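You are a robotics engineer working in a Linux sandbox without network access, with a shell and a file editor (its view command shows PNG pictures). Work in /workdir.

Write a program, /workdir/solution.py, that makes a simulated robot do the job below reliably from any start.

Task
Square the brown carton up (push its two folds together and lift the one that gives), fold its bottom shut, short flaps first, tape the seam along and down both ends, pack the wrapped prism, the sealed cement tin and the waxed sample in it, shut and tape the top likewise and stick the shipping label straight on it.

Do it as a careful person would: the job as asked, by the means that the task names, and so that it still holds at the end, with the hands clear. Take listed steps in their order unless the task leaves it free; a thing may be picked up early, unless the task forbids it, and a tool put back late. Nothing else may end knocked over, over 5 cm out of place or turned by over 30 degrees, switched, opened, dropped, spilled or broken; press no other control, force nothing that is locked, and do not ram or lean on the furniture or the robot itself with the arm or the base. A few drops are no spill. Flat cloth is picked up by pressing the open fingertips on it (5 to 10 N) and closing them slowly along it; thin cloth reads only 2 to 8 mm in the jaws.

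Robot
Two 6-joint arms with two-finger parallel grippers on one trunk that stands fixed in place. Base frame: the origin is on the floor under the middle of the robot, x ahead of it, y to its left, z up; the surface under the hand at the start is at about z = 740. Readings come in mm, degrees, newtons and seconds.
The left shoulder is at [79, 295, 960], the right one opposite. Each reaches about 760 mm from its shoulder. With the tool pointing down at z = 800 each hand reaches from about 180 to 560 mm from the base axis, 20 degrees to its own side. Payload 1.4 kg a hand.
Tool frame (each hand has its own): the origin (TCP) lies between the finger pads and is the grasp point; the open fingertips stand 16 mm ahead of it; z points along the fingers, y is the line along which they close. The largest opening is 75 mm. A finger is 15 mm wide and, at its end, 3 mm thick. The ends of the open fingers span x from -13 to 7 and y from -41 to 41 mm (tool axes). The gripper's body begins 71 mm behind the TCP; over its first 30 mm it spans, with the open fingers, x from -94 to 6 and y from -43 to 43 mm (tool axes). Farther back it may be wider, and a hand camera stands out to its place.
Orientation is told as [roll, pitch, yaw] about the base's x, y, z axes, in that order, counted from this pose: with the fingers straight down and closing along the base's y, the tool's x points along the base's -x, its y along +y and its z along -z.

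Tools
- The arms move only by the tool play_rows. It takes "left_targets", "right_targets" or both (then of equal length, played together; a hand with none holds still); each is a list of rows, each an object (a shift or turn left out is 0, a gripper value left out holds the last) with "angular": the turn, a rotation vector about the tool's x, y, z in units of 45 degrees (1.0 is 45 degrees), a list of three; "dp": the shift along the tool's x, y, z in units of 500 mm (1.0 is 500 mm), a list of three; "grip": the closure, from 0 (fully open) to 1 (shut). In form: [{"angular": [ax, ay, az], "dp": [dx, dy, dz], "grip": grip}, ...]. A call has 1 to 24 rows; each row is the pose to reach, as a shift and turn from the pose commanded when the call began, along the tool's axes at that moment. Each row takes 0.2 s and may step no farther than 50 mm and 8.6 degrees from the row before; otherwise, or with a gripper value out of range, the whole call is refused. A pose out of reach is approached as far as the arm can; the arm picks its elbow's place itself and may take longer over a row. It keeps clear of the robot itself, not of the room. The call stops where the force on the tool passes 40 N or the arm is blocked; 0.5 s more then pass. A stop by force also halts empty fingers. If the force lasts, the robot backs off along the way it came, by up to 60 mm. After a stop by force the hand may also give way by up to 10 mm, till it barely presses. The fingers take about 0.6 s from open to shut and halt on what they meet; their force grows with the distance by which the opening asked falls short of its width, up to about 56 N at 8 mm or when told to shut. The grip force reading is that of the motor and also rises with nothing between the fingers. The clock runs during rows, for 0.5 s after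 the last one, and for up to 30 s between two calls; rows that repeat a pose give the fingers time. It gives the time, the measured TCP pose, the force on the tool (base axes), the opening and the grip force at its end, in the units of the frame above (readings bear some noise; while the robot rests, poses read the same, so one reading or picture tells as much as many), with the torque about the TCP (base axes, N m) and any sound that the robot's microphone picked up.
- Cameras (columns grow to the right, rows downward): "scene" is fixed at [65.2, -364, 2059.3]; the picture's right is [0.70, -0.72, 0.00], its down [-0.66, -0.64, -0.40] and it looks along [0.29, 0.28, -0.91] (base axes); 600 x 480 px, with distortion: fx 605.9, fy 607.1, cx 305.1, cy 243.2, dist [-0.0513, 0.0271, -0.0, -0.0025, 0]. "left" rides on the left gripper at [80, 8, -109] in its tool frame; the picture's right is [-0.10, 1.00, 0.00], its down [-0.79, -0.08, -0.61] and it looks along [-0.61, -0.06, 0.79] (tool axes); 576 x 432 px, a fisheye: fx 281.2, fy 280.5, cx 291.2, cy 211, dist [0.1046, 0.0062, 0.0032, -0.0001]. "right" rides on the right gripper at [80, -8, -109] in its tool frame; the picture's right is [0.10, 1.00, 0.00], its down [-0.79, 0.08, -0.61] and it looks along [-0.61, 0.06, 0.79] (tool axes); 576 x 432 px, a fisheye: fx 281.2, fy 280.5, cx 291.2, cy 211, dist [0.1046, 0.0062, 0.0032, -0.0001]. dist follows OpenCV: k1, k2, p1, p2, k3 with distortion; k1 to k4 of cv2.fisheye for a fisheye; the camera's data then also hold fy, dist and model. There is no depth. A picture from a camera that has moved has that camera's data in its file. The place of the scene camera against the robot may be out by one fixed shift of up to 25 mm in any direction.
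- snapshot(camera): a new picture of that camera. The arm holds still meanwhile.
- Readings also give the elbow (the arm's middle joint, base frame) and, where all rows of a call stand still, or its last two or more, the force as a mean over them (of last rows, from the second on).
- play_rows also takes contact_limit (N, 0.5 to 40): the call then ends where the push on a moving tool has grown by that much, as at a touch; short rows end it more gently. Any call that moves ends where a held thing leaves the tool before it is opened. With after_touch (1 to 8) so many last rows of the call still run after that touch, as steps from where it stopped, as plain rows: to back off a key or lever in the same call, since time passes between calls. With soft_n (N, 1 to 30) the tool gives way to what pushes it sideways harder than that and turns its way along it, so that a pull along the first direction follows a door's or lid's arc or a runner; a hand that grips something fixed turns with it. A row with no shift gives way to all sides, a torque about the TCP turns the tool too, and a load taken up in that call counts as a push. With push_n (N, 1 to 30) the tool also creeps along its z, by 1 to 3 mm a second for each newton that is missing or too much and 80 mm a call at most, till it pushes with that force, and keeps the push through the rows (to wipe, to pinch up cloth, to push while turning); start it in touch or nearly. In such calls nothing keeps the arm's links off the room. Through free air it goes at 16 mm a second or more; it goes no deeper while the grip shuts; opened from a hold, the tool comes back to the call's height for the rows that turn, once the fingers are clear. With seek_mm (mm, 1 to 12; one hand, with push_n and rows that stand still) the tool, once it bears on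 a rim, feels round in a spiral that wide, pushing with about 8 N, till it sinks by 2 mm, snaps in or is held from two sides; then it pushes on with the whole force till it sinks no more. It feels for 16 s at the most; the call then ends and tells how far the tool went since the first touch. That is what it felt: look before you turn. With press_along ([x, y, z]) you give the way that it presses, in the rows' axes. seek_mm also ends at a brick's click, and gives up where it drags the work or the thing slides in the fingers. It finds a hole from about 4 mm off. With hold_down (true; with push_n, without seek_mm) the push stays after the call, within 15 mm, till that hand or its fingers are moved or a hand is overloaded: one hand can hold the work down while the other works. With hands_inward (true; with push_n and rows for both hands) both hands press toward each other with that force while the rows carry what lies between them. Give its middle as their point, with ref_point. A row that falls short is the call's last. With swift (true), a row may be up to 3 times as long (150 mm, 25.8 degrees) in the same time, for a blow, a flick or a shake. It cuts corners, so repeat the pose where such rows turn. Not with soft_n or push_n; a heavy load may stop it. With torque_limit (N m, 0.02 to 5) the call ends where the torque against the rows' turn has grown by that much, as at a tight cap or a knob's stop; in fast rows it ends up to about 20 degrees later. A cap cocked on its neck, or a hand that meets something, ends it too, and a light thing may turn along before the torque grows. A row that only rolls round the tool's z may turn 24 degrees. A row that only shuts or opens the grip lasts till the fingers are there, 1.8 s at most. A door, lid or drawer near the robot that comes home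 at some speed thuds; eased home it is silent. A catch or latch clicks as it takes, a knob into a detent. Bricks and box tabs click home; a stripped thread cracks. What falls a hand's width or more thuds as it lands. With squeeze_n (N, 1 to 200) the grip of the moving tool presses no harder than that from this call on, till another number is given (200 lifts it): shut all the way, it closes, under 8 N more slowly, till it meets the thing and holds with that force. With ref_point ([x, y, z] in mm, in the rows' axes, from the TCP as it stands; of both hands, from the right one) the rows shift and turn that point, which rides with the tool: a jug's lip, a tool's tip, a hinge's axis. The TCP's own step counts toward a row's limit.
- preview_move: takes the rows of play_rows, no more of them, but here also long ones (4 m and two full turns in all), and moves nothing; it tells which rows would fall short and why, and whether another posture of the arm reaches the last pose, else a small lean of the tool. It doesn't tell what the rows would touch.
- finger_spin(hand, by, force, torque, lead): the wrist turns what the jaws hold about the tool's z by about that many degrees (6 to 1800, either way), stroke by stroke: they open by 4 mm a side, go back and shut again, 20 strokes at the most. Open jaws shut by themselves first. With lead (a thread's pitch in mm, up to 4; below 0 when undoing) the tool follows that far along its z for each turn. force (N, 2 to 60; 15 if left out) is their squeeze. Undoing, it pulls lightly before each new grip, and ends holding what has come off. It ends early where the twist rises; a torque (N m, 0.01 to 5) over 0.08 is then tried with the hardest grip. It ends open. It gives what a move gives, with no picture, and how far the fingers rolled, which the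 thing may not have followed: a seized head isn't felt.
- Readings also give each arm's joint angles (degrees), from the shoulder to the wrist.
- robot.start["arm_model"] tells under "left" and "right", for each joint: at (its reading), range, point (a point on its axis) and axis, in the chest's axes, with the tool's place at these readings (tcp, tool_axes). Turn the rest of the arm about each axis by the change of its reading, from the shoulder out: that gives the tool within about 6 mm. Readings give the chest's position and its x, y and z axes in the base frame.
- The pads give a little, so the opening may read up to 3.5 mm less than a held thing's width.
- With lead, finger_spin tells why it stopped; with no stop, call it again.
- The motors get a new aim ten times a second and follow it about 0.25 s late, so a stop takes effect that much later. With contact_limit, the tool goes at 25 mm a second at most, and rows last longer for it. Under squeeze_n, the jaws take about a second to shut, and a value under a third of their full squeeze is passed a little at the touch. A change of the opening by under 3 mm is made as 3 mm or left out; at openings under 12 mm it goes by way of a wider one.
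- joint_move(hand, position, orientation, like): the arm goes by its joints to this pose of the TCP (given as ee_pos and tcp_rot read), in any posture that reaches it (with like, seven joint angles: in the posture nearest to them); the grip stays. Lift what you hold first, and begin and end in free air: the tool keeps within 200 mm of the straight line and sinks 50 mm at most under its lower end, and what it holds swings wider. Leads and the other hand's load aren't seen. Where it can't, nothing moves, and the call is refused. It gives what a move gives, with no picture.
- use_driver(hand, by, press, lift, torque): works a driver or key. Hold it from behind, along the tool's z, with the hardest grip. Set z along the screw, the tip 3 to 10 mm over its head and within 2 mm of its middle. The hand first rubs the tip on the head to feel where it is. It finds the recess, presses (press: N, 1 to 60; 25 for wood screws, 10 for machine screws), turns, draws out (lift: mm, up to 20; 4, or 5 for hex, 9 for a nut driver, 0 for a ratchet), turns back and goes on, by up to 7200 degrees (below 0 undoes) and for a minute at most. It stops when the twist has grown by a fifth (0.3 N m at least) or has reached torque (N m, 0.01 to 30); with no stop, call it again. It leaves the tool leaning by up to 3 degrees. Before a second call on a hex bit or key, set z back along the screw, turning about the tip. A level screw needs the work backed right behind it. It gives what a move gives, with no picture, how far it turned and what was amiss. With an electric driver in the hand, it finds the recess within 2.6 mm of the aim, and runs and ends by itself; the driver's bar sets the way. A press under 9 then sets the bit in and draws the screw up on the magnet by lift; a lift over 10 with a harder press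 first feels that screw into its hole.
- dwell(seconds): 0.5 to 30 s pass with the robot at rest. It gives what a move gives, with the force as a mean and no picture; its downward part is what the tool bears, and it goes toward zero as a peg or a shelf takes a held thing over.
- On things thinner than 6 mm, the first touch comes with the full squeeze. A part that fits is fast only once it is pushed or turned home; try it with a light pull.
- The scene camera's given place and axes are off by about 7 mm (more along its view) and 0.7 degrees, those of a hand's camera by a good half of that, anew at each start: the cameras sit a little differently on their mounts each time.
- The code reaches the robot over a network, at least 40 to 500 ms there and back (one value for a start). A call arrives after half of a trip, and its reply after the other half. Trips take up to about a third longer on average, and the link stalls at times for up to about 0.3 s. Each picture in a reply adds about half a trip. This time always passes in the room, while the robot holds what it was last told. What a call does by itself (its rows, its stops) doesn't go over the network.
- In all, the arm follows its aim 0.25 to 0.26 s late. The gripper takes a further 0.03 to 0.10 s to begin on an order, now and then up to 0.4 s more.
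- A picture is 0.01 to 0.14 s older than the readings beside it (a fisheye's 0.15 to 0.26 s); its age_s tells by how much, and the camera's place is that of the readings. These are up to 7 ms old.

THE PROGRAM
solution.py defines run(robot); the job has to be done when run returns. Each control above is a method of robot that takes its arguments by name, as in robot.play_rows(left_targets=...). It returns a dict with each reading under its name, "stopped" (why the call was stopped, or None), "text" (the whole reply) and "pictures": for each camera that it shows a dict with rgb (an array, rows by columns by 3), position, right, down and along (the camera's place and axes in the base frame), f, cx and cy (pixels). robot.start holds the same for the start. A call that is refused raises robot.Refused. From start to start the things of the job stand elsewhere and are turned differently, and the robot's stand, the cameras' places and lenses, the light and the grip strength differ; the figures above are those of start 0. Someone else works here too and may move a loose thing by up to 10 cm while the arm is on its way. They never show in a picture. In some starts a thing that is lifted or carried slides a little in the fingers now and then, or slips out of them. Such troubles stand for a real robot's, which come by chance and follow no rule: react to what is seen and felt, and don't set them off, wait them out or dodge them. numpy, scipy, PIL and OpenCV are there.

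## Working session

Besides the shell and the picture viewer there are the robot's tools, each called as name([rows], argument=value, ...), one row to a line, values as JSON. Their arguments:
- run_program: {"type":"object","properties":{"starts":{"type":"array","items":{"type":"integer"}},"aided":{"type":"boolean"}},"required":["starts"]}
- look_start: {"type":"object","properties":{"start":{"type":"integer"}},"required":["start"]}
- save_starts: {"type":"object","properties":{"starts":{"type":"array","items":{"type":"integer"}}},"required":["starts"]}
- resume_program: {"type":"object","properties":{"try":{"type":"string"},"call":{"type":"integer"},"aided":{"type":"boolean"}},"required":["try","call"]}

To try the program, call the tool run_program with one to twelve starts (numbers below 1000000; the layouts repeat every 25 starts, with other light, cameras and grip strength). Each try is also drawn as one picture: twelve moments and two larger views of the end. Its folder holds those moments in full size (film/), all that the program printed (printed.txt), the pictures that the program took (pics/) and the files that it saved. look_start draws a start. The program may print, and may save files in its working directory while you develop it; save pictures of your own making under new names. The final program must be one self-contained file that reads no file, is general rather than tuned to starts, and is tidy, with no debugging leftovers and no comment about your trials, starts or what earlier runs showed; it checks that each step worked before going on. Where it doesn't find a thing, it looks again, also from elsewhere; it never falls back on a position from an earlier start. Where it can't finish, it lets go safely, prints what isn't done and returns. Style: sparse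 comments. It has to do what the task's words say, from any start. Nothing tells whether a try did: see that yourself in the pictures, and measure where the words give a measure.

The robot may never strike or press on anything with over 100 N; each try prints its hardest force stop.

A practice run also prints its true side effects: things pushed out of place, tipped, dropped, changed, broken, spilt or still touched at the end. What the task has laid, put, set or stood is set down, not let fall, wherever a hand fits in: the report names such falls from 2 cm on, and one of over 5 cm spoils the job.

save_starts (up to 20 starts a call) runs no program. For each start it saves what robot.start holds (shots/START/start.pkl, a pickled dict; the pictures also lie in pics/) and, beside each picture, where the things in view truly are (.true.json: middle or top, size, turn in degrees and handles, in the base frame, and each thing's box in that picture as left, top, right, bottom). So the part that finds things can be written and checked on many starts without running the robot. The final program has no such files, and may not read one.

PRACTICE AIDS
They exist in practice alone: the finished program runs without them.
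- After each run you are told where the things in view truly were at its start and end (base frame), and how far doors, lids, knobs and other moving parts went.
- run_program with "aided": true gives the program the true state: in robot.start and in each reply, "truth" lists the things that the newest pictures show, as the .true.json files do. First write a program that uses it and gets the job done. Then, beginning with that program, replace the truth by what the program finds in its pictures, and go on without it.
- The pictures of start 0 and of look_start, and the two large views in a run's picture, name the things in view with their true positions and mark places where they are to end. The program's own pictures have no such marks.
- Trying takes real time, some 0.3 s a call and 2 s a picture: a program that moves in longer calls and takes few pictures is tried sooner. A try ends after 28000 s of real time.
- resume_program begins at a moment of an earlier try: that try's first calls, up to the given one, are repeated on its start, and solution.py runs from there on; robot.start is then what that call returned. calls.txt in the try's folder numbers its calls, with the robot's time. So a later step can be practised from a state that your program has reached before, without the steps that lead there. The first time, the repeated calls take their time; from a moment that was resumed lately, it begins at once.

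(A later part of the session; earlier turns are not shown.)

```bash
cd /workdir && cat src/48_things.py src/55_cell.py src/80_job.py
```

```text
LENGTH, WIDTH, HEIGHT, FLAP, CARD = 220.0, 150.0, 101.0, 76.0, 3.5
HALF = vec(LENGTH / 2 + CARD, WIDTH / 2 + CARD, HEIGHT / 2)
RIM = HEIGHT / 2 + FLAP
LID = HEIGHT / 2 + CARD / 2
SIDES = [vec(1, 0, 0), vec(-1, 0, 0), vec(0, 1, 0), vec(0, -1, 0)]
OPEN, SHUT = (0, 0, 0, 0), (90, 90, 90, 90)


def on_table(x, y, yaw, height=0.0):
    return pose((x, y, TABLE + height), rz(yaw))


def heading(T):
    return atan2d(T[1, 0], T[0, 0])


def block(low, high):
    return np.array(list(itertools.product(*zip(low, high))), float)


def cylinder(x, y, radius, low, high):
    return np.array([(x + radius * cosd(a), y + radius * sind(a), z) for a in range(0, 360, 15) for z in (low, high)])


def slab(section, half):
    return np.array([(x, y, z) for x, z in section for y in (-half, half)], float)


def flap_frame(B, end, side, angle):
    """A flap's pose: its origin in the middle of its crease, z along it to its edge, x out of its outer face."""
    out = UP * end
    at = side * (HALF - CARD / 2) + out * (HEIGHT / 2 - 0.5 - CARD * abs(side[0]))
    return B @ pose(at, axes(out * cosd(angle) - side * sind(angle), x=side * cosd(angle) + out * sind(angle)))


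def flap_plates(B, end, angles=OPEN, thick=CARD):
    return [Box(flap_frame(B, end, side, angle), (-thick / 2, -half, 0), (thick / 2, half, FLAP))
            for side, angle, half in zip(SIDES, angles, (72, 72, 107, 107))]


def wall_plates(B):
    return [Box(B, side * (HALF - CARD) - HALF * (1 - abs(side)), side * HALF + HALF * (1 - abs(side))) for side in SIDES]


def carton_body(B, bottom=RIM, top=RIM):
    return Box(B, (-HALF[0], -HALF[1], -bottom), (HALF[0], HALF[1], top))


def grounded(B, bottom=RIM, top=RIM):
    """The carton's pose, raised or lowered till it touches the table."""
    low = np.abs(B[2, :2]) @ HALF[:2] + max(B[2, 2] * bottom, -B[2, 2] * top)
    return pose((B[0, 3], B[1, 3], TABLE + low), B[:3, :3])


@functools.lru_cache(maxsize=None)
def wire(boxes):
    """Points along the edges of boxes, as balls."""
    ends = [(a, b) for box in boxes for a, b in itertools.combinations(block(*box), 2) if np.count_nonzero(a - b) == 1]
    return np.pad(np.vstack([np.linspace(a, b, 2 + int(norm(a - b) / 25)) for a, b in ends]), ((0, 0), (0, 1)))


class Thing:
    """Something on the table. `looks` gives its convex solids by colour, `hint` the colour to search for, `period` its symmetry."""

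    T, loose, height, period, middle = None, True, 0, 360, vec(0, 0, 0)

    def at(self, x, y, yaw):
        return on_table(x, y, yaw, self.height)

    def body(self, T=None):
        return [Box(self.T if T is None else T, *box) for box in self.boxes]

    def distance(self, T, other):
        """How far from another thing it would be at the pose T."""
        return min(room(moved(T, wire(self.boxes)), other.body()), room(moved(other.T, wire(other.boxes)), self.body(T)))


class Blank(Thing):
    """The carton till it is square. Its origin lies under the middle of its lowest wall; the top flaps point along +y."""

    name, hint, weight, middle = "carton", "card", 1.5, vec(75, 0, 0)

    def __init__(self):
        self.tries = 0
        self.open_to(0)

    @staticmethod
    def solids(corner):
        if corner < 6:
            walls = [(-110, 0), (110, 0), (260, 5), (260, 13), (40, 13), (-110, 7)]
            short = [(-107, 0), (110, 0), (257, 6), (257, 13), (40, 12), (-107, 6)]
            return {"card": [slab(walls, HEIGHT / 2), slab(short, RIM - 4),
                             block((-107, -RIM, 0), (107, RIM, CARD)), block((43, -RIM, 9), (257, RIM, 13))]}
        x, rise = LENGTH / 2 + CARD * sind(corner), vec(WIDTH * cosd(corner), WIDTH * sind(corner) + 2 * CARD)
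        folds = np.array([(-x, 0), (x, 0), (x, 0) + rise, (-x, 0) + rise])
        inner = folds + (rise / 2 - folds) * 0.04
        return {"card": [slab([folds[k - 1], folds[k], inner[k], inner[k - 1]], RIM - 4 * (1 - k % 2)) for k in range(4)]}

    def open_to(self, corner):
        self.corner, self.looks = corner, self.solids(corner)
        corners = np.vstack(self.looks["card"])
        self.boxes = ((tuple(corners.min(0)), tuple(corners.max(0))),)


class Carton(Thing):
    """The squared carton: x along it, z out of the end that is being worked on. `upper` holds that end's flap angles."""

    name, hint, period = "carton", "card", 180

    def __init__(self, T, lower):
        self.T, self.lower, self.weight = T, lower, Blank.weight
        self.height = self.bottom = RIM if lower == OPEN else LID
        self.fold(OPEN)

    def solids(self, upper):
        plates = wall_plates(pose()) + flap_plates(pose(), 1, upper) + flap_plates(pose(), -1, self.lower)
        return {"card": [block(-p.half, p.half) @ p.R.T + p.mid for p in plates]}

    def fold(self, upper):
        self.upper, self.looks, self.top = upper, self.solids(upper), LID + (RIM - LID) * cosd(min(upper))
        self.boxes = (((-HALF[0], -HALF[1], -self.bottom), (HALF[0], HALF[1], self.top)),)


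class Item(Thing):
    """A thing to be packed. Its pose is that of its middle; `patch` is the area of its top that has the hint's colour."""

    height, tries = 20, 0

    def __init__(self, slot, name, colour, hint, patch, length, width, weight):
        self.slot, self.name, self.hint, self.patch, self.width, self.weight = slot, name, hint, patch, width, weight
        self.period, reach = 180 * (length > width), (length - width) / 2
        self.boxes = (((-length / 2, -width / 2, -20), (length / 2, width / 2, 20)),)
        self.looks = {colour: [block(*self.boxes[0]) if self.period else cylinder(0, 0, width / 2, -20, 20)]}
        self.balls = np.array([(x, 0, 0, width / 2) for x in np.linspace(-reach, reach, 1 + int(reach / 10))])
        self.tilts, self.packed = (-8, 0, 8, 15) if self.period else (-40, -28, -14, 0, 8, 16, 28), False

    def body(self, T=None):
        T = self.T if T is None else T
        return super().body(T) if self.period else [Drum(T[:2, 3], self.width / 2, T[2, 3] + 20)]

    @staticmethod
    def grasp(tilt, turn=0.0, lean=0.0):
        return place((0, 0, 11), rz(turn) @ rx(lean) @ ry(-tilt) @ axes(-UP, x=(1, 0, 0)), (-3, 0, 5))

    def grasps(self, tilts=(20, 0, -20, -35, -50), leans=(0, -14, 14)):
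        return [(abs(tilt) / 10 + abs(lean), self.grasp(tilt, turn, lean))
                for tilt in tilts for turn in range(0, 360, self.period or 20) for lean in (leans if self.period else [0])]


class Gun(Thing):
    """The tape gun. Its origin is in the handle, x points toward the roller, z up as it lies."""

    name, hint, height, width, weight, middle = "tape gun", "red", 29, 22, 4.2, vec(115, 15, 0)
    looks = {"red": [block((-59, -11, -16), (72, 11, 16)), cylinder(128, 26, 38, 24, 25)]}
    boxes = (((-60, -12, -29), (75, 12, 17)), ((72, -30, -29), (184, 82, 29)), ((180, -48, -29), (248, 10, 29)))
    balls = np.array([(x, 0, 0, 19) for x in (-50, -20, 10, 40, 65)]
                     + [(128 + 30 * cosd(t), 26 + 30 * sind(t), 0, 33) for t in range(0, 360, 45)]
                     + [(x, y, z, 15) for x, y in ((236, -35), (215, -20), (190, -15)) for z in (-15, 15)], float)
    hub, home = vec(128, 26, 25), None

    @staticmethod
    def grasp(tilt):
        """The hold for taping, with the camera over the roll."""
        return pose((55, 0, -8), ry(-tilt) @ axes(-UP, x=(1, 0, 0)))

    @staticmethod
    def grasps():
        ways = [(0, 18 - tilt / 2, tilt, -1) for tilt in (0, 15, 30, 40)] + [(8, 18 + 1.5 * tilt, tilt, -1) for tilt in (-15, -30)]
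        ways += [(6, 35 + min(0, 2 * tilt), tilt, 1) for tilt in (-25, 0, 20)]
        return [(fee + abs(tilt) / 8 + abs(lean), pose((x, 0, -4), rx(lean) @ ry(-tilt) @ axes(-UP, x=(side, 0, 0))))
                for fee, x, tilt, side in ways for lean in (0, -13, 13, -26, 26)]


class Feeder(Thing):
    """Its origin is the middle of the label, whose free end points along -y."""

    name, hint, height = "label feeder", "white", 75
    looks = {"white": [block((-38, -57, -0.2), (38, 57, 0))], "dark": [block((-60, -25, -75), (60, 85, -1))]}
    boxes = (((-60, -33, -75), (60, 85, 0)), ((-38, -57, -2), (38, -30, 1)))

    def show_label(self, there):
        self.hint = "white" if there else "dark"
        self.looks = {colour: Feeder.looks[colour] for colour in (self.hint, "dark")}


class Label(Thing):
    """The label once it is off the feeder. In the hand, its origin is the held end and it hangs along +y."""

    name, hint, period, width, weight, grasp = "label", "paper", 180, 0.4, 0.0, None
    looks = {"paper": [block((-57, -38, -0.2), (57, 38, 0))]}
    balls = np.array([(0, 30, -5, 45), (0, 75, -35, 55)], float)


class Leaflet(Thing):
    name, hint = "leaflet", "white"
    looks = {"white": [np.array([(x, y, z) for x in (-210, 210) for y, z in ((-96, 2), (-94, 0), (51, 264), (53, 262))], float)]}
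    boxes = (((-210, -97, 0), (210, 97, 90)), ((-210, -47, 0), (210, 97, 180)), ((-210, 3, 0), (210, 97, 265)))


WORK_SPACE = np.array(list(itertools.product(range(340, 581, 80), range(-300, 101, 100), (TABLE, TABLE + 125, TABLE + 250))))
LOW_THINGS = Box(pose(), (0, -900, 0), (900, 900, TABLE + 60))


def close(thing, T, mm, degrees):
    shift, turn = gap(thing.T, T)
    return shift < mm and (turn < degrees or not thing.period)


def parking(hand, swing):
    """Where a hand waits with its arm swung outward by so many degrees, its camera toward the work."""
    yaw = min(40 if hand == "left" else 20, 90 - swing)
    return pose(arm_base(hand) + rz(-SIDE[hand] * swing) @ (260, 0, 35), rz(SIDE[hand] * yaw) @ DOWN_AXES)


def hidden(points, eye, balls):
    """The share of the points that the balls hide from the eye."""
    rays, to = points - eye, balls[:, :3] - eye
    return (rays @ to.T > np.outer(np.linalg.norm(rays, axis=1), np.sqrt(np.maximum((to ** 2).sum(1) - (balls[:, 3] + 8) ** 2, 0)))).any(1).mean()


class Cell(Rig):
    """The robot, and what it knows of the things before it."""

    def __init__(self, robot):
        super().__init__(robot)
        self.carton, self.leaflet, self.gun, self.feeder, self.label = Blank(), Leaflet(), Gun(), Feeder(), Label()
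        self.items = [Item(0, "wrapped prism", "blue", "blue", 4000, 160, 40, 4.5),
                      Item(1, "sealed cement tin", "warm", "yellow", 500, 54, 54, 1.4),
                      Item(2, "waxed sample", "red", "red", 1800, 50, 50, 1.4)]
        self.table, self.guesses = None, []
        self.packer = self.tin_end = None
        self.parks = {"left": parking("left", 22), "right": parking("right", 30)}
        self.setbacks = 0

    def dice(self):
        """Random numbers that repeat, so that a plan found once is found again, until something goes wrong."""
        return np.random.default_rng(self.setbacks)

    def loose(self, *but):
        return [t for t in (self.carton, self.leaflet, self.gun, self.feeder, *self.items) if t.loose and t.T is not None and t not in but]

    def things(self, *but):
        return [body for thing in self.loose(*but) for body in thing.body()]

    def inland(self, point):
        """How far a point lies inside the table's edge."""
        return cv2.pointPolygonTest(self.table, (float(point[0]), float(point[1])), True)

    def park(self, *hands):
        away = [h for h in hands or HANDS if max(gap(self.arm[h].goal, self.parks[h])) > 5]
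        for h in sorted(away, key=lambda h: -self.arm[h].goal[2, 3]):
            self.travel(h, self.parks[h], self.things(), opening=None if self.arm[h].held else 75)

    def clear_view(self, scene):
        """Chooses a parking place for the right hand that leaves the work in the scene camera's view."""
        arm, eye = self.arm["right"], scene.T[:3, 3]

        def cost(swing):
            balls = arm.bulk(arm.solve(parking("right", swing))[0]).balls
            gun = 0 if self.gun.T is None else hidden(apply(self.gun.T, Gun.balls[:, :3]), eye, balls)
            return swing + 400 * hidden(WORK_SPACE, eye, balls) + 120 * gun

        self.parks["right"] = parking("right", min(range(30, 106, 15), key=cost))

    def overview(self):
        self.park()
        return [self.look(camera) for camera in ("scene", *HANDS)]

    def outlooks(self, views, thing):
        """These views, then more and more from other places."""
        yield views
        spots = [("left", 480, 150), ("right", 480, -500), ("right", 520, -200), ("left", 620, -50), ("left", 550, 350)]
        if thing.T is not None:
            x, y, _ = apply(thing.T, thing.middle)
            spots = sorted(spots + [(HANDS[int(y < 0)], x, y)], key=lambda spot: math.dist(spot[1:], (x, y)))
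        for hand, x, y in spots:
            closer = self.peek(hand, (x, y, TABLE), vec(x - 150, y, TABLE + 380))
            if closer:
                yield [self.look("scene")] + closer
                yield closer

    def peek(self, hand, target, eye):
        """The view, if there is one, of a hand's camera from near the eye."""
        self.park(self.other(hand).hand)
        things = self.things() + [LOW_THINGS]
        q = viewing_posture(self, hand, target, eye, things)
        if q is None:
            return []
        self.travel(hand, q, things, rest=2)
        return [self.look(hand)]

    def find(self, thing, views, *guesses):
        """Looks for a thing where it may be, then all over the table, then from elsewhere."""
        best = (0.0, None)
        for k, views in enumerate(self.outlooks(views, thing)):
            views = past(views, thing, self.loose(thing))
            score, T = likeliest(track(thing, views, T) for T in (*guesses, thing.T) if T is not None)
            if score < 0.5:
                score, T = likeliest([(score, T), discover(thing, views, self.table, self.loose(thing))])
            dev_found(self, thing, score, T)  # dev
            best = likeliest([best, (score, T)])
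            if best[0] > 0.5 - 0.01 * k or (best[0] > 0.4 and thing.T is not None and close(thing, best[1], 8, 4)):
                thing.T = best[1]
                return
        raise Trouble(f"the {thing.name} is not to be found")

    def follow_things(self, views, *but):
        """Takes note of the things that have been moved, and names them."""
        names = []
        for thing in self.loose(*but):
            steep = past([view for view in views if unit(view.T[:3, 3] - apply(thing.T, thing.middle))[2] > 0.6], thing, self.loose(thing))
            if steep and shows(thing, steep, thing.T) > 0.35:
                score, T = track(thing, steep, thing.T)
                if score > 0.55 and not close(thing, T, 12 if thing is self.carton else 20, 7):
                    dev_found(self, thing, score, T, "MOVED")  # dev
                    thing.T = T
                    names.append(thing.name)
        return names

    def find_carton(self, views):
        """As it lies or in one of the guessed poses; till it is square, also how far it stands open."""
        carton = self.carton
        if isinstance(carton, Blank) and carton.T is not None:
            carton.open_to(corner_of(carton, views))
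        self.find(carton, views, *self.guesses)
        self.guesses = []
        if carton.T[2, 2] > 0.9 and abs(wrap(heading(carton.T) + 80)) > 90:
            carton.T = turned(carton.T, rz(180), apply(carton.T, carton.middle))

    def review(self):
        """Parks the hands and looks at everything again."""
        views = self.overview()
        self.find_carton(views)
        self.follow_things(views, self.carton)
        return views

    def watch(self, *hands):
        """Before a hand closes in: makes sure that nothing has been moved while it was on its way."""
        names = self.follow_things([self.look(camera) for camera in ("scene", *hands)])
        require(not names, "found elsewhere than expected: " + ", ".join(names))

    def sight(self, hand, thing):
        """A thing's pose as the hand's own camera sees it, which leaves out the error of that arm."""
        views = [self.look("scene"), self.look(hand)]
        names = self.follow_things(views[:1])
        views = past(views, thing, self.loose(thing))
        score, T = track(thing, views[1:], thing.T)
        dev_found(self, thing, score, T, "own")  # dev
        if score < 0.45:
            score, T = refine(thing, views, thing.T, 99)
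        require(not names and score > 0.35 and close(thing, T, 28, 12), f"the {(names + [thing.name])[0]} is not where it was")
        return T

    def calibrate(self):
        """Learns the errors of the arms and cameras from pictures of the flat carton."""
        for h in HANDS:
            self.resync(h)
        self.go_both(*self.parks.values(), mm=40, opening=dict.fromkeys(HANDS, 75))
        self.clear_view(View(self.robot.start["pictures"]["scene"]))
        views = self.overview()
        self.tints.update({view.camera: table_tone([view]) for view in views})
        self.table = table_outline(views[:1], [])
        self.find(self.leaflet, views[:1])
        self.find_carton(views[:1])
        things, before = self.things() + [LOW_THINGS], self.carton.T
        for h in HANDS:
            for q in survey_postures(self, h, apply(before, self.carton.middle), things):
                self.travel(h, q, things, rest=2)
                views.append(self.look(h))
            self.travel(h, self.parks[h], things)
        self.find(self.carton, [self.look("scene")])
        require(close(self.carton, before, 4, 2), "the carton has been moved")
        self.tints.update({h: table_tone([view for view in views if view.camera == h]) for h in HANDS})
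        misfit = adjust(self, views, self.carton)
        log("misfit", round(misfit, 2))  # dev
        require(misfit < 1.5, "the pictures of the carton do not agree")
        self.table = table_outline(views, [apply(self.carton.T, [(x, 0, 0) for x in (-100, 250)])])

    def look_inside(self, item, views=()):
        """Takes note if the item is seen in the carton."""
        B = self.carton.T
        x, y = np.meshgrid(np.arange(-105, 106, 3), np.arange(-70, 71, 3))
        points = np.column_stack([x.ravel(), y.ravel(), np.zeros(x.size)])
        for hand in (None, *HANDS):
            for view in self.peek(hand, B[:3, 3], apply(B, (SIDE[hand] * 70, -20, 330))) if hand else views:
                eye, px = apply(inv(B), view.T[:3, 3]), view.project(apply(B, points))
                through_top = (np.abs(points + (eye - points) * RIM / eye[2])[:, :2] < HALF[:2]).all(1)
                log("   inside", item.name, hand, round(9 * view.sample(px, share(view, item.hint))[through_top].sum()))  # dev
                if 9 * view.sample(px, share(view, item.hint))[through_top].sum() > item.patch / 3:
                    item.loose, item.packed = False, True
                    self.carton.weight += item.weight
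                    return

    def survey(self):
        views = self.overview()
        self.find_carton(views)
        for thing in (self.leaflet, self.gun, self.feeder, *self.items[::-1]):
            if thing in self.items and thing.loose and thing.tries and track(thing, views, thing.T)[0] < 0.5:
                self.look_inside(thing)
            if thing.loose:
                self.find(thing, views)
        if self.gun.home is None:
            self.gun.home = self.gun.T
            self.clear_view(views[0])
            self.packer = "left" if self.inland((450, 260)) > 45 else "right"
            self.tin_end = -SIDE[self.packer]


STEPS = [("measuring the arms", Cell.calibrate), ("finding the things", Cell.survey), ("squaring the carton", square),
         ("folding the short bottom flaps", fold_short), ("folding the long bottom flaps", fold_long), ("taping the bottom", tape),
         ("turning the carton over", tip_over), ("packing the prism", lambda rig: pack(rig, 0)),
         ("packing the tin", lambda rig: pack(rig, 1)), ("packing the sample", lambda rig: pack(rig, 2)),
         ("folding the short top flaps", fold_short), ("folding the long top flaps", fold_long),
         ("taping the top", tape), ("putting the tape gun back", return_gun), ("sticking the label on", label)]


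def withdraw(rig, hand):
    """Takes a hand out of the work; what it carries goes back on the table."""
    arm = rig.arm[hand]
    thing = arm.held
    if thing and (arm.grasp is None or abs(arm.opening - thing.width) > 0.7 * thing.width):
        thing.loose = True
        arm.hold(None)
    if not arm.held:
        rig.grip(hand, min(75, arm.opening + 14))
    way = [arm.goal @ pose((0, 0, 0 if arm.held else -35))]
    while len(way) < 12 and room(arm.balls(arm.solve(way[-1])[0]), rig.things()) < 15 and arm.solve(shifted(way[-1], UP * 20))[1] > 0:
        way.append(shifted(way[-1], UP * 20))
    if room(arm.balls(), rig.things()) < 15:
        rig.go(hand, *way, mm=12)
    rig.resync(hand)
    if arm.held and thing is not rig.label:
        bring_over(rig, hand, thing.T)
        set_down(rig, hand, thing.T)


def let_go(rig):
    for h in HANDS:
        rig.resync(h)
    rig.run({h: [arm.q] for h, arm in rig.arm.items()})
    for h in HANDS:
        withdraw(rig, h)
    rig.park()


def attempt(rig, step):
    """Does a step, and after a setback looks at everything anew and tries again."""
    for again in range(6):
        try:
            if again:
                let_go(rig)
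                if rig.gun.home is not None:
                    rig.survey()
            step(rig)
            return True
        except (Trouble, rig.robot.Refused) as trouble:
            print("setback:", trouble)
            dev_trouble(rig, trouble)  # dev
            rig.setbacks += 1
    return False


def run(robot):
    rig = Cell(robot)
    for k, (_, step) in enumerate(STEPS):
        if not attempt(rig, step):
            attempt(rig, let_go)
            print("not done:", ", ".join(name for name, _ in STEPS[k:]))
            return
    print("done")
```

```bash
cd /workdir && cat src/57_move.py; cat mk.sh; cat exp/common.py; cat brief.sh
```

```text
PACKING_PLACE = {"left": (415, 45, -105), "right": (440, -310, -90)}


def footing(rig, thing, T, spare=(), fee=5):
    """The cost of a place for a thing: near the table's edge or near other things. Those to spare can be moved off."""
    lowest = moved(T, wire(thing.boxes))
    overhang = -min(rig.inland(p) for p in lowest[lowest[:, 2] < TABLE + 5][::2])
    brink = max(0, (62 if thing is rig.carton else 42) - rig.inland(apply(T, thing.middle)))
    if brink > 12 and T is not thing.T:
        return math.inf
    cost = 2 * brink + max(0, overhang) / 6 * (thing is not rig.gun)
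    for other in rig.loose(thing):
        wanted = 40 if other in rig.items else 30
        least = min(thing.distance(thing.T, other) - 3, 14)
        way = [blend(thing.T, T, t) for t in (0.25, 0.5, 0.75) if thing not in rig.items]
        apart = thing.distance(T, other)
        if other in spare:
            cost += fee * (apart < wanted or any(thing.distance(P, other) < least for P in way))
        elif apart < least or any(thing.distance(P, other) < least for P in way):
            return math.inf
        else:
            cost += max(0, wanted - apart) / 3
    return cost


def find_place(thing, usuals, spread, ground, cost, most=120):
    """The best place near the usual ones (x, y, heading), and its cost. `ground` is quick to reckon, `cost` is slow."""
    def total(steps):
        T = thing.at(*(steps * spread))
        fee = ((steps - centres) ** 2).sum(1).min() / 2 + ground(T)
        return (fee + cost(T), T) if fee < best[0] else NO_PLAN

    centres, best, tried, since = np.divide(usuals, spread), NO_PLAN, [vec(999, 999, 999)], 0
    heap = sorted((np.dot(steps, steps) / 2, False, tuple(centre + steps)) for centre in centres for steps in itertools.product(range(-7, 8), repeat=3))
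    while heap and heap[0][0] < best[0] and len(tried) < most and since < 6 + best[0]:
        fee, grounded_yet, steps = heapq.heappop(heap)
        if np.abs(np.subtract(tried, steps)).sum(1).min() < 1.5:
            continue
        if not grounded_yet:
            heapq.heappush(heap, (fee + ground(thing.at(*np.multiply(steps, spread))), True, steps))
            continue
        tried.append(vec(*steps))
        found = total(tried[-1])
        if found[0] < best[0]:
            best, start = found, tried[-1]
        since += best is not NO_PLAN
    for step in [size * way for size in (0.7, -0.7, 0.35, -0.35) for way in np.eye(3)] if best is not NO_PLAN else []:
        found = total(start + step)
        if found[0] < best[0]:
            best, start = found, start + step
    return best


def position(rig, cost, usuals, mover, enough):
    """Brings the carton to where the next step costs little. mover(rig, goal, things) gives a cost and the move."""
    carton, fixed, spread = rig.carton, rig.things(rig.carton, *rig.items), (18, 28, 8)

    def ground(T):
        return footing(rig, carton, T, rig.items)

    def moving(T):
        return mover(rig, T, fixed)[0] / 2

    for patience in (6, 15, 25, 35, 45, 55, 65, 999):
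        standing = carton.T[2, 2] > 0.9
        here = ground(carton.T) + cost(rig, carton.T, fixed) if standing else math.inf
        log("position", cost.__name__, where(carton.T), "here", round(min(here, 999)))  # dev
        if here < enough + patience:
            return
        there, goal = find_place(carton, usuals, spread, ground, lambda T: total_of(lambda: cost(rig, T, fixed), lambda: min(moving(T), 25)))
        log("   goal", goal is not None and where(goal), round(min(there, 999)))  # dev
        if goal is None or here < ground(goal) + cost(rig, goal, fixed) + patience:
            break
        enough = ground(goal) + cost(rig, goal, fixed)
        if moving(goal) > 25:
            goal = find_place(carton, [(*goal[:2, 3], heading(goal))], spread, ground, moving, 400)[1]
            log("   via", goal is not None and where(goal))  # dev
            require(goal is not None, "the carton is out of reach")
        make_room(rig, [blend(carton.T, goal, t) for t in np.linspace(0, 1, 6)])
        move = mover(rig, goal, rig.things(carton))[1]
        require(move, "the carton cannot be moved")
        rig.guesses = [goal]
        move()
        carton.T, rig.guesses = goal, [carton.T]
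        rig.review()
    require(here < math.inf, "no place for the carton is in reach")


def total_of(*costs):
    """The sum of costs that are reckoned only while it is finite."""
    total = 0.0
    for cost in costs:
        total += cost() if total < math.inf else 0
    return total


def from_above(T):
    return [shifted(T, UP * 65), T]


def hold_for(rig, hand, thing, grasps, *places, things=None):
    """The best of the grasps for taking or setting the thing at each of the places."""
    options = [(cost + abs(rig.arm[hand].solve(places[0] @ grasp)[0][5]) / 60, sum((from_above(T @ grasp) for T in places), []), grasp)
               for cost, grasp in grasps]
    return choose(rig, hand, options, things or rig.things(thing), min(75, thing.width + 22), least=4)


def take(rig, hand, thing, grasp):
    arm, opening = rig.arm[hand], min(75, thing.width + 26)
    rig.park(rig.other(hand).hand)
    rig.travel(hand, from_above(thing.T @ grasp)[0], rig.things(), opening=opening, rest=2)
    P = rig.sight(hand, thing) @ grasp
    rig.go(hand, shifted(P, UP * 45), mm=12)
    rig.trim(hand)
    rig.go(hand, P, mm=10)
    rig.grip(hand, 0)
    log("   took", thing.name, arm.opening)  # dev
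    require(abs(arm.opening - thing.width + 1) < 5, f"the {thing.name} is not in the jaws")
    arm.hold(thing, grasp)
    thing.loose = False


def set_down(rig, hand, T):
    """Lowers the held thing from just above its place and lets go."""
    arm = rig.arm[hand]
    thing, P = arm.held, T @ arm.grasp
    rig.go(hand, P, mm=9, deg=4, rest=2)
    arm.hold(None)
    thing.T, thing.loose = T, True
    rig.grip(hand, min(75, thing.width + 26))
    rig.go(hand, from_above(P)[0], mm=15)


def bring_over(rig, hand, T):
    arm = rig.arm[hand]
    rig.travel(hand, from_above(T @ arm.grasp)[0], rig.things(), speed=0.7)
    rig.trim(hand)


def item_mover(rig, item, T, things):
    return min((hold_for(rig, h, item, item.grasps(), item.T, T, things=things) + (h,) for h in HANDS), key=lambda plan: plan[0])


def item_place(rig, item, cost, spare=()):
    """The best place on the table that an item can be brought to, if need be once those to spare have been moved."""
    things = rig.things(item, *spare)
    usuals = [(*spot, heading(item.T)) for spot in ((430, 280), (470, -60), (420, -450))]
    return find_place(item, usuals, (26, 32, 16), lambda T: footing(rig, item, T, spare),
                      lambda T: total_of(lambda: cost(T), lambda: item_mover(rig, item, T, things)[0]), 600)


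def shift_item(rig, item, goal):
    require(goal is not None, f"no room for the {item.name}")
    _, grasp, hand = item_mover(rig, item, goal, rig.things(item))
    require(grasp is not None, f"the {item.name} is out of reach")
    log("shift", item.name, hand, where(item.T), "to", where(goal), round(_))  # dev
    take(rig, hand, item, grasp)
    rig.go(hand, from_above(rig.arm[hand].goal)[0], mm=12)
    bring_over(rig, hand, goal)
    set_down(rig, hand, goal)
    rig.find(item, rig.overview())


def make_room(rig, track, *zones, but=None):
    """Moves the items out of the carton's track and out of the zones, at best to where they are handy for the packing."""
    bodies = [body for T in track for body in rig.carton.body(T)]
    bay = Box(on_table(*PACKING_PLACE[rig.packer]), -HALF * 1.1, HALF * 1.1)

    def cost(item, T):
        balls = moved(T, item.balls)
        if room(balls, bodies + list(zones)) < 32:
            return math.inf
        picking = hold_for(rig, "left", item, item.grasps(item.tilts, [0]), T, things=rig.things(rig.carton, item) + bodies[-1:])[0]
        return max(0, 130 - room(balls, bodies)) / 8 + max(0, 60 - room(balls, [bay])) / 5 + min(12, picking) + max(0, 100 - T[1, 3]) / 10

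    def misplaced(item):
        apart = [room(moved(item.T, item.balls), [body]) for body in bodies]
        return apart[-1] < min(25, apart[0] - 3) or min(apart) < min(14, apart[0] - 3) or room(moved(item.T, item.balls), zones) < 0

    waiting = [item for item in rig.items if item.loose and item is not but and misplaced(item)]
    while waiting:
        item = min(waiting, key=lambda item: min(hold_for(rig, h, item, item.grasps(), item.T)[0] for h in HANDS) - 12 * bool(item.period))
        shift_item(rig, item, item_place(rig, item, functools.partial(cost, item))[1])
        waiting.remove(item)


def dragging(rig, goal, things):
    """Slides the carton, flat or shut, with a fingertip of each hand pressed on it."""
    carton, start, dice = rig.carton, rig.carton.T, rig.dice()
    flat = isinstance(carton, Blank)
    press, spin = 13.0 if flat else 10.0, wrap(heading(goal) - heading(start))
    patches = ({"left": ((-60, 0, 6), (0, -105, 7)), "right": ((200, 0, 13), (120, -105, 13))} if flat
               else {h: ((SIDE[h] * 92, 0, LID), (SIDE[h] * 75, -60, LID)) for h in HANDS})

    def hold(spot, R, t, z=0.0):
        return tip_on(apply(blend(start, goal, t), spot) + UP * z, rz(spin * t) @ R, -UP)

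    def options(h):
        best, worst = np.array(patches[h])
        for _ in range(200):
            spot, R = best + (worst - best) * dice.random(3), leaning(dice, -UP, 42)
            way = functools.partial(hold, spot, R)
            yield norm(spot - best) / 15 + 8 * (1 + R[2, 2]), itertools.starmap(way, ((0, 30), (0, 0), (0.5, 0), (1, 0), (1, 30))), way

    def move():
        for h in HANDS:
            rig.travel(h, ways[h](0, 30), rig.things(), opening=0)
        rig.watch(*HANDS)
        n = 1 + int(max(gap(ways[h](0), ways[h](1))[0] for h in HANDS) / 10)
        steps = ([(0, z, 0, 0) for z in (20, 12, 6, 2, 0)] + [(0, 0, 0.5, 0), (0, 0, 1, 0), (0, 0, 1, 0.5)]
                 + [(k / n, 0, 1, 1) for k in range(n + 1)]
                 + [(1, 0, 1, 1), (1, 0, 1, 0.5), (1, 0, 1, 0), (1, 0, 0.5, 0), (1, 0, 0, 0), (1, 12, 0, 0), (1, 30, 0, 0)])
        rig.run({h: [ways[h](t, z) for t, z, _, _ in steps] for h in HANDS},
                push={h: [unit((ways[h](t + 0.01) - ways[h](t))[:3, 3]) * 0.45 * (press + carton.weight / 2) * ahead - UP * press * down
                          for t, _, down, ahead in steps] for h in HANDS})

    cost, ways = choose_pair(rig, options, things)
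    return cost, ways and move


def pinch(B, side, along, slant, flip, angle=0.0, back=0.0, radius=63):
    """Pose of a hand that pinches an upper flap so far along its edge; at a slant of 90 it comes from that end."""
    F, edge = flap_frame(B, 1, SIDES[side], min(angle, 76)), flap_frame(B, 1, SIDES[side], angle)
    R = edge[:3, :3] @ axes((0, -sind(slant), -cosd(slant)), y=(flip, 0, 0))
    return place(apply(F, (0, along, radius)), R, (-3, 0, back))


def take_flap(rig, hand, *poses):
    """Brings the open jaws round a flap at the first pose and shuts them at the last."""
    arm = rig.arm[hand]
    rig.travel(hand, poses[0] @ pose((0, 0, -45)), rig.things(), opening=38 if len(poses) == 1 else 50)
    rig.watch(hand)
    rig.trim(hand, within=5)
    rig.go(hand, *poses, mm=10)
    if len(poses) > 1: trace(rig, "raised"); rig.look(hand)  # dev
    rig.grip(hand, 0)
    require(1.2 < arm.opening < 6, "the flap is not in the jaws")
    arm.hold(rig.carton)


def leave_flap(rig, hand):
    arm = rig.arm[hand]
    arm.hold(None)
    rig.run({hand: [arm.goal @ pose((0, 0, -back)) for back in (0, 0, 0, 10, 25, 45)]}, {hand: 32})


def sliding(B, goal, at, weight):
    """The wrench, about the point `at`, that makes a carton of this weight slide from B to the goal."""
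    feet = apply(B, [(x, y, 0) for x in (-70, 70) for y in (-45, 45)])
    ways = apply(goal @ inv(B), feet) - feet
    forces = ways / (np.linalg.norm(ways, axis=1)[:, None] + 1e-6) * 0.45 * weight / 4
    return np.r_[forces.sum(0), 0, 0, np.cross(feet - at, forces)[:, 2].sum() / 1000]


def pinches(carton, side, track):
    """Options for holding a flap along the carton's track."""
    rest = [[carton_body(T, carton.bottom, HEIGHT / 2)] + [p for k, p in enumerate(flap_plates(T, 1, carton.upper, 30)) if k != side] for T in track]
    for along, slant, flip in itertools.product((-50, 0, 50) if side > 1 else (0,), range(-60, 61, 15), (1, -1)):
        grasp = pinch(pose(), side, along, slant, flip, carton.upper[side])
        poses = [(T @ grasp, near) for T, near in zip(track, rest)]
        yield abs(slant) / 15 + abs(along) / 30 + 6 * (side < 2), poses + [(poses[-1][0] @ pose((0, 0, -45)), rest[-1])], grasp


def carrying(rig, goal, things):
    """Slides the standing carton by an upper flap."""
    carton, start = rig.carton, rig.carton.T
    if start[2, 2] < 0.9:
        return standing_up(rig, carton, goal, things)

    def move():
        take_flap(rig, hand, start @ grasp)
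        way = [start] + between(start, goal, 8, 3)
        forces = [sliding(a, b, (a @ grasp)[:3, 3], carton.weight) for a, b in zip(way, way[1:])]
        rig.run({hand: [T @ grasp for T in way + [goal] * 2]}, push={hand: [forces[0] / 2, *forces, forces[-1], np.zeros(6)]}, rest=2)
        leave_flap(rig, hand)

    options = [(cost, [poses[0][0] @ pose((0, 0, -45))] + poses, grasp) for side in range(2 * (carton.upper != OPEN), 4)
               for cost, poses, grasp in pinches(carton, side, [blend(start, goal, t) for t in (0, 0.33, 0.67, 1)])]
    cost, grasp, hand = min((choose(rig, h, options, things, 36) + (h,) for h in HANDS), key=lambda plan: plan[0])
    return cost, None if grasp is None else move


def standing_up(rig, carton, goal, things):
    """Stands the lying carton up by a flap. Where the wrist cannot lie level, the open jaws first raise the flap."""
    start = carton.T
    highest = max(range(4), key=lambda side: start[2, :3] @ SIDES[side])
    heel, axis = apply(start, -SIDES[highest] * HALF - UP * carton.bottom), np.cross(start[:3, 2], UP)

    def raised(angle):
        return turned(start, rotvec(axis * angle), heel)

    def track(rise, t, up):
        return shifted(grounded(blend(raised(rise), goal, t), carton.bottom), UP * up * (25 + 10 * sind(180 * t)))

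    def raising(rise, grasp, count):
        return [pose((raised(a) @ grasp)[:3, 3], (raised(rise) @ grasp)[:3, :3]) for a in np.linspace(0, rise, count if rise else 1)]

    def options():
        for rise, side in [(0, side) for side in range(4)] + [(20, highest), (35, highest)]:
            way = [track(rise, t, 0 < t < 1) for t in (0, 0.25, 0.5, 0.75, 1)]
            if min(room(moved(T, wire(carton.boxes)), things) for T in way) > min(8, room(moved(start, wire(carton.boxes)), things) - 2):
                for cost, poses, grasp in pinches(carton, side, way):
                    first = raising(rise, grasp, 1)[0]
                    yield cost + rise / 8, [first @ pose((0, 0, -45)), first] + poses, (rise, grasp)

    def move():
        rise, grasp = way
        log("   stand", hand, rise, ints(grasp[:3, 3]), grasp[:3, 2], round(cost))  # dev
        take_flap(rig, hand, *raising(rise, grasp, 8))
        steps = ([(0, k / 4) for k in range(1, 5)] + [(t, 1) for t in np.linspace(0, 1, len(between(raised(rise), goal, 12, 4)))]
                 + [(1, k / 6) for k in range(6, -1, -1)])
        poses = [track(rise, *step) for step in steps]
        loads = [min(1, 2 * up) * carton.weight * np.r_[UP, np.cross(UP, T[:3, :3] @ grasp[:3, 3]) / 1000] for T, (_, up) in zip(poses, steps)]
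        rig.run({hand: [T @ grasp for T in poses]}, push={hand: loads}, rest=2)
        trace(rig, "stood")  # dev
        leave_flap(rig, hand)

    ways = list(options())
    cost, way, hand = min((choose(rig, h, ways, things, 40) + (h,) for h in HANDS), key=lambda plan: plan[0])
    return cost, way and move
#!/bin/bash
# mk.sh LAST_STEP [markK.pkl [experiment.py]] -> solution.py (dev build)
cd /workdir
cat src/[1-8]*.py exp/common.py exp/lib.py > solution.py; echo "LAST=${1:-99}" >> solution.py
[ -n "$2" ] && python3 -c "import base64,zlib;print('SAVED='+repr(base64.b64encode(zlib.compress(open('$2','rb').read()))))" >> solution.py
[ -n "$3" ] && cat $3 >> solution.py; python3 -m py_compile solution.py


import pickle, json, time, traceback, sys, types, base64, zlib
np.set_printoptions(precision=1,suppress=True,linewidth=220)
def ints(v): return ' '.join(str(int(round(x))) for x in v)
def where(T): return f"({ints([*T[:2,3],heading(T)])})" if abs(T[2,2])>.9 else f"({ints(T[:3,3])} z->{atan2d(T[1,2],T[0,2]):.0f})"
_M=types.ModuleType('sol'); sys.modules['sol']=_M
for _c in(Arm,Blank,Carton,Item,Gun,Feeder,Label,Leaflet,Box,Drum,Balls): _c.__module__='sol'; setattr(_M,_c.__name__,_c)
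def freeze(rig,**extra): return pickle.dumps(({k:v for k,v in vars(rig).items() if k!='robot' and not callable(v)},extra))
def thaw(rig,data):
    d,extra=pickle.loads(data); fresh=rig.items; vars(rig).update(d)
    for a in rig.arm.values(): a.set_error(a.error)
    for a,b in zip(rig.items,fresh): a.tilts=b.tilts; a.slot=b.slot; a.packed=a.packed is not None and a.packed is not False
    if rig.packer is None and rig.gun.home is not None: rig.packer='left' if rig.inland((450,260))>45 else 'right'; rig.tin_end=-SIDE[rig.packer]
    if isinstance(rig.carton,Blank) and not hasattr(rig.carton,'tries'): rig.carton.tries=0
    return extra
NAMES={'tape gun':'red tape gun','label feeder':'shipping label','leaflet':'carton leaflet','label':'shipping label'}
def truth_box(N):
    th=90
    for k in('left','right','back'):
        if f'brown carton {k} wall' in N: th=N[f'brown carton {k} wall']['now']; th=180-th if k=='back' else th
    c=75*cosd(th); W={'front':vec(-c,76.75*sind(th),0),'back':vec(c,-76.75*sind(th),0),'left':vec(-111.75,0,0),'right':vec(111.75,0,0)}; P=[];Q=[]
    for k,w in W.items():
        n='brown carton' if k=='front' else f'brown carton {k} wall'
        if n in N: P.append(w); Q.append(N[n]['centre'])
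        for e,s in(('top',1),('bottom',-1)):
            n=f'brown carton {k} {e} flap'
            if n in N: P.append(w+UP*s*(50 if k in('front','back') else 46.5)); Q.append(N[n]['pivot'])
    if len(P)<4: return None,th
    P,Q=np.array(P),np.array(Q); R=Rotation.align_vectors(Q-Q.mean(0),P-P.mean(0))[0].as_matrix()
    return place(Q.mean(0),R,P.mean(0)),th
def true_pose(thing,T):
    if isinstance(thing,Blank):
        if 'brown carton' not in T: return None
        t=T['brown carton']; a=t['centre']; b=T.get('brown carton back wall',{}).get('pivot')
        return on_table(a[0],a[1],atan2d(b[1]-a[1],b[0]-a[0]) if b and thing.corner<40 else t['yaw'])
    if isinstance(thing,Carton):
        B=truth_box(T)[0]
        return None if B is None else min((B@pose(R=R) for R in(np.eye(3),rx(180),ry(180),rz(180))),key=lambda P:gap(P,thing.T)[1])
    t=T.get(NAMES.get(thing.name,thing.name))
    if t and thing.name!='leaflet': return pose(t['handles'][0] if 'handles' in t else t['centre'],rz(t['yaw']))
    if t: return thing.at(*t['centre'][:2],t['yaw'])
def off(thing,T,P):
    if T is None or P is None: return '?'
    D=inv(P)@T; return ints([*D[:3,3],wrap(heading(D),thing.period) if thing.period else 0])
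def flaps(N): return '/'.join(' '.join(str(round(N[n]['now'])) if n in N else '-' for k in('right','left','front','back') for n in[f'brown carton {k} {e} flap']) for e in('bottom','top'))
#!/bin/bash
# brief.sh N : troubles of the last N runs
for R in $(ls -d /workdir/runs/* | sort -V | tail -${1:-1}); do echo "# $(basename $R)"; awk '/^== /{s=$2} /TROUBLE|FAILED|DONE|Error|MOVED|!!/{sub(/^(rip |snap |click |thud )+/,""); print s": "$0}' $R/log.txt | cut -c1-${W:-170} | head -${N:-12}; done
```

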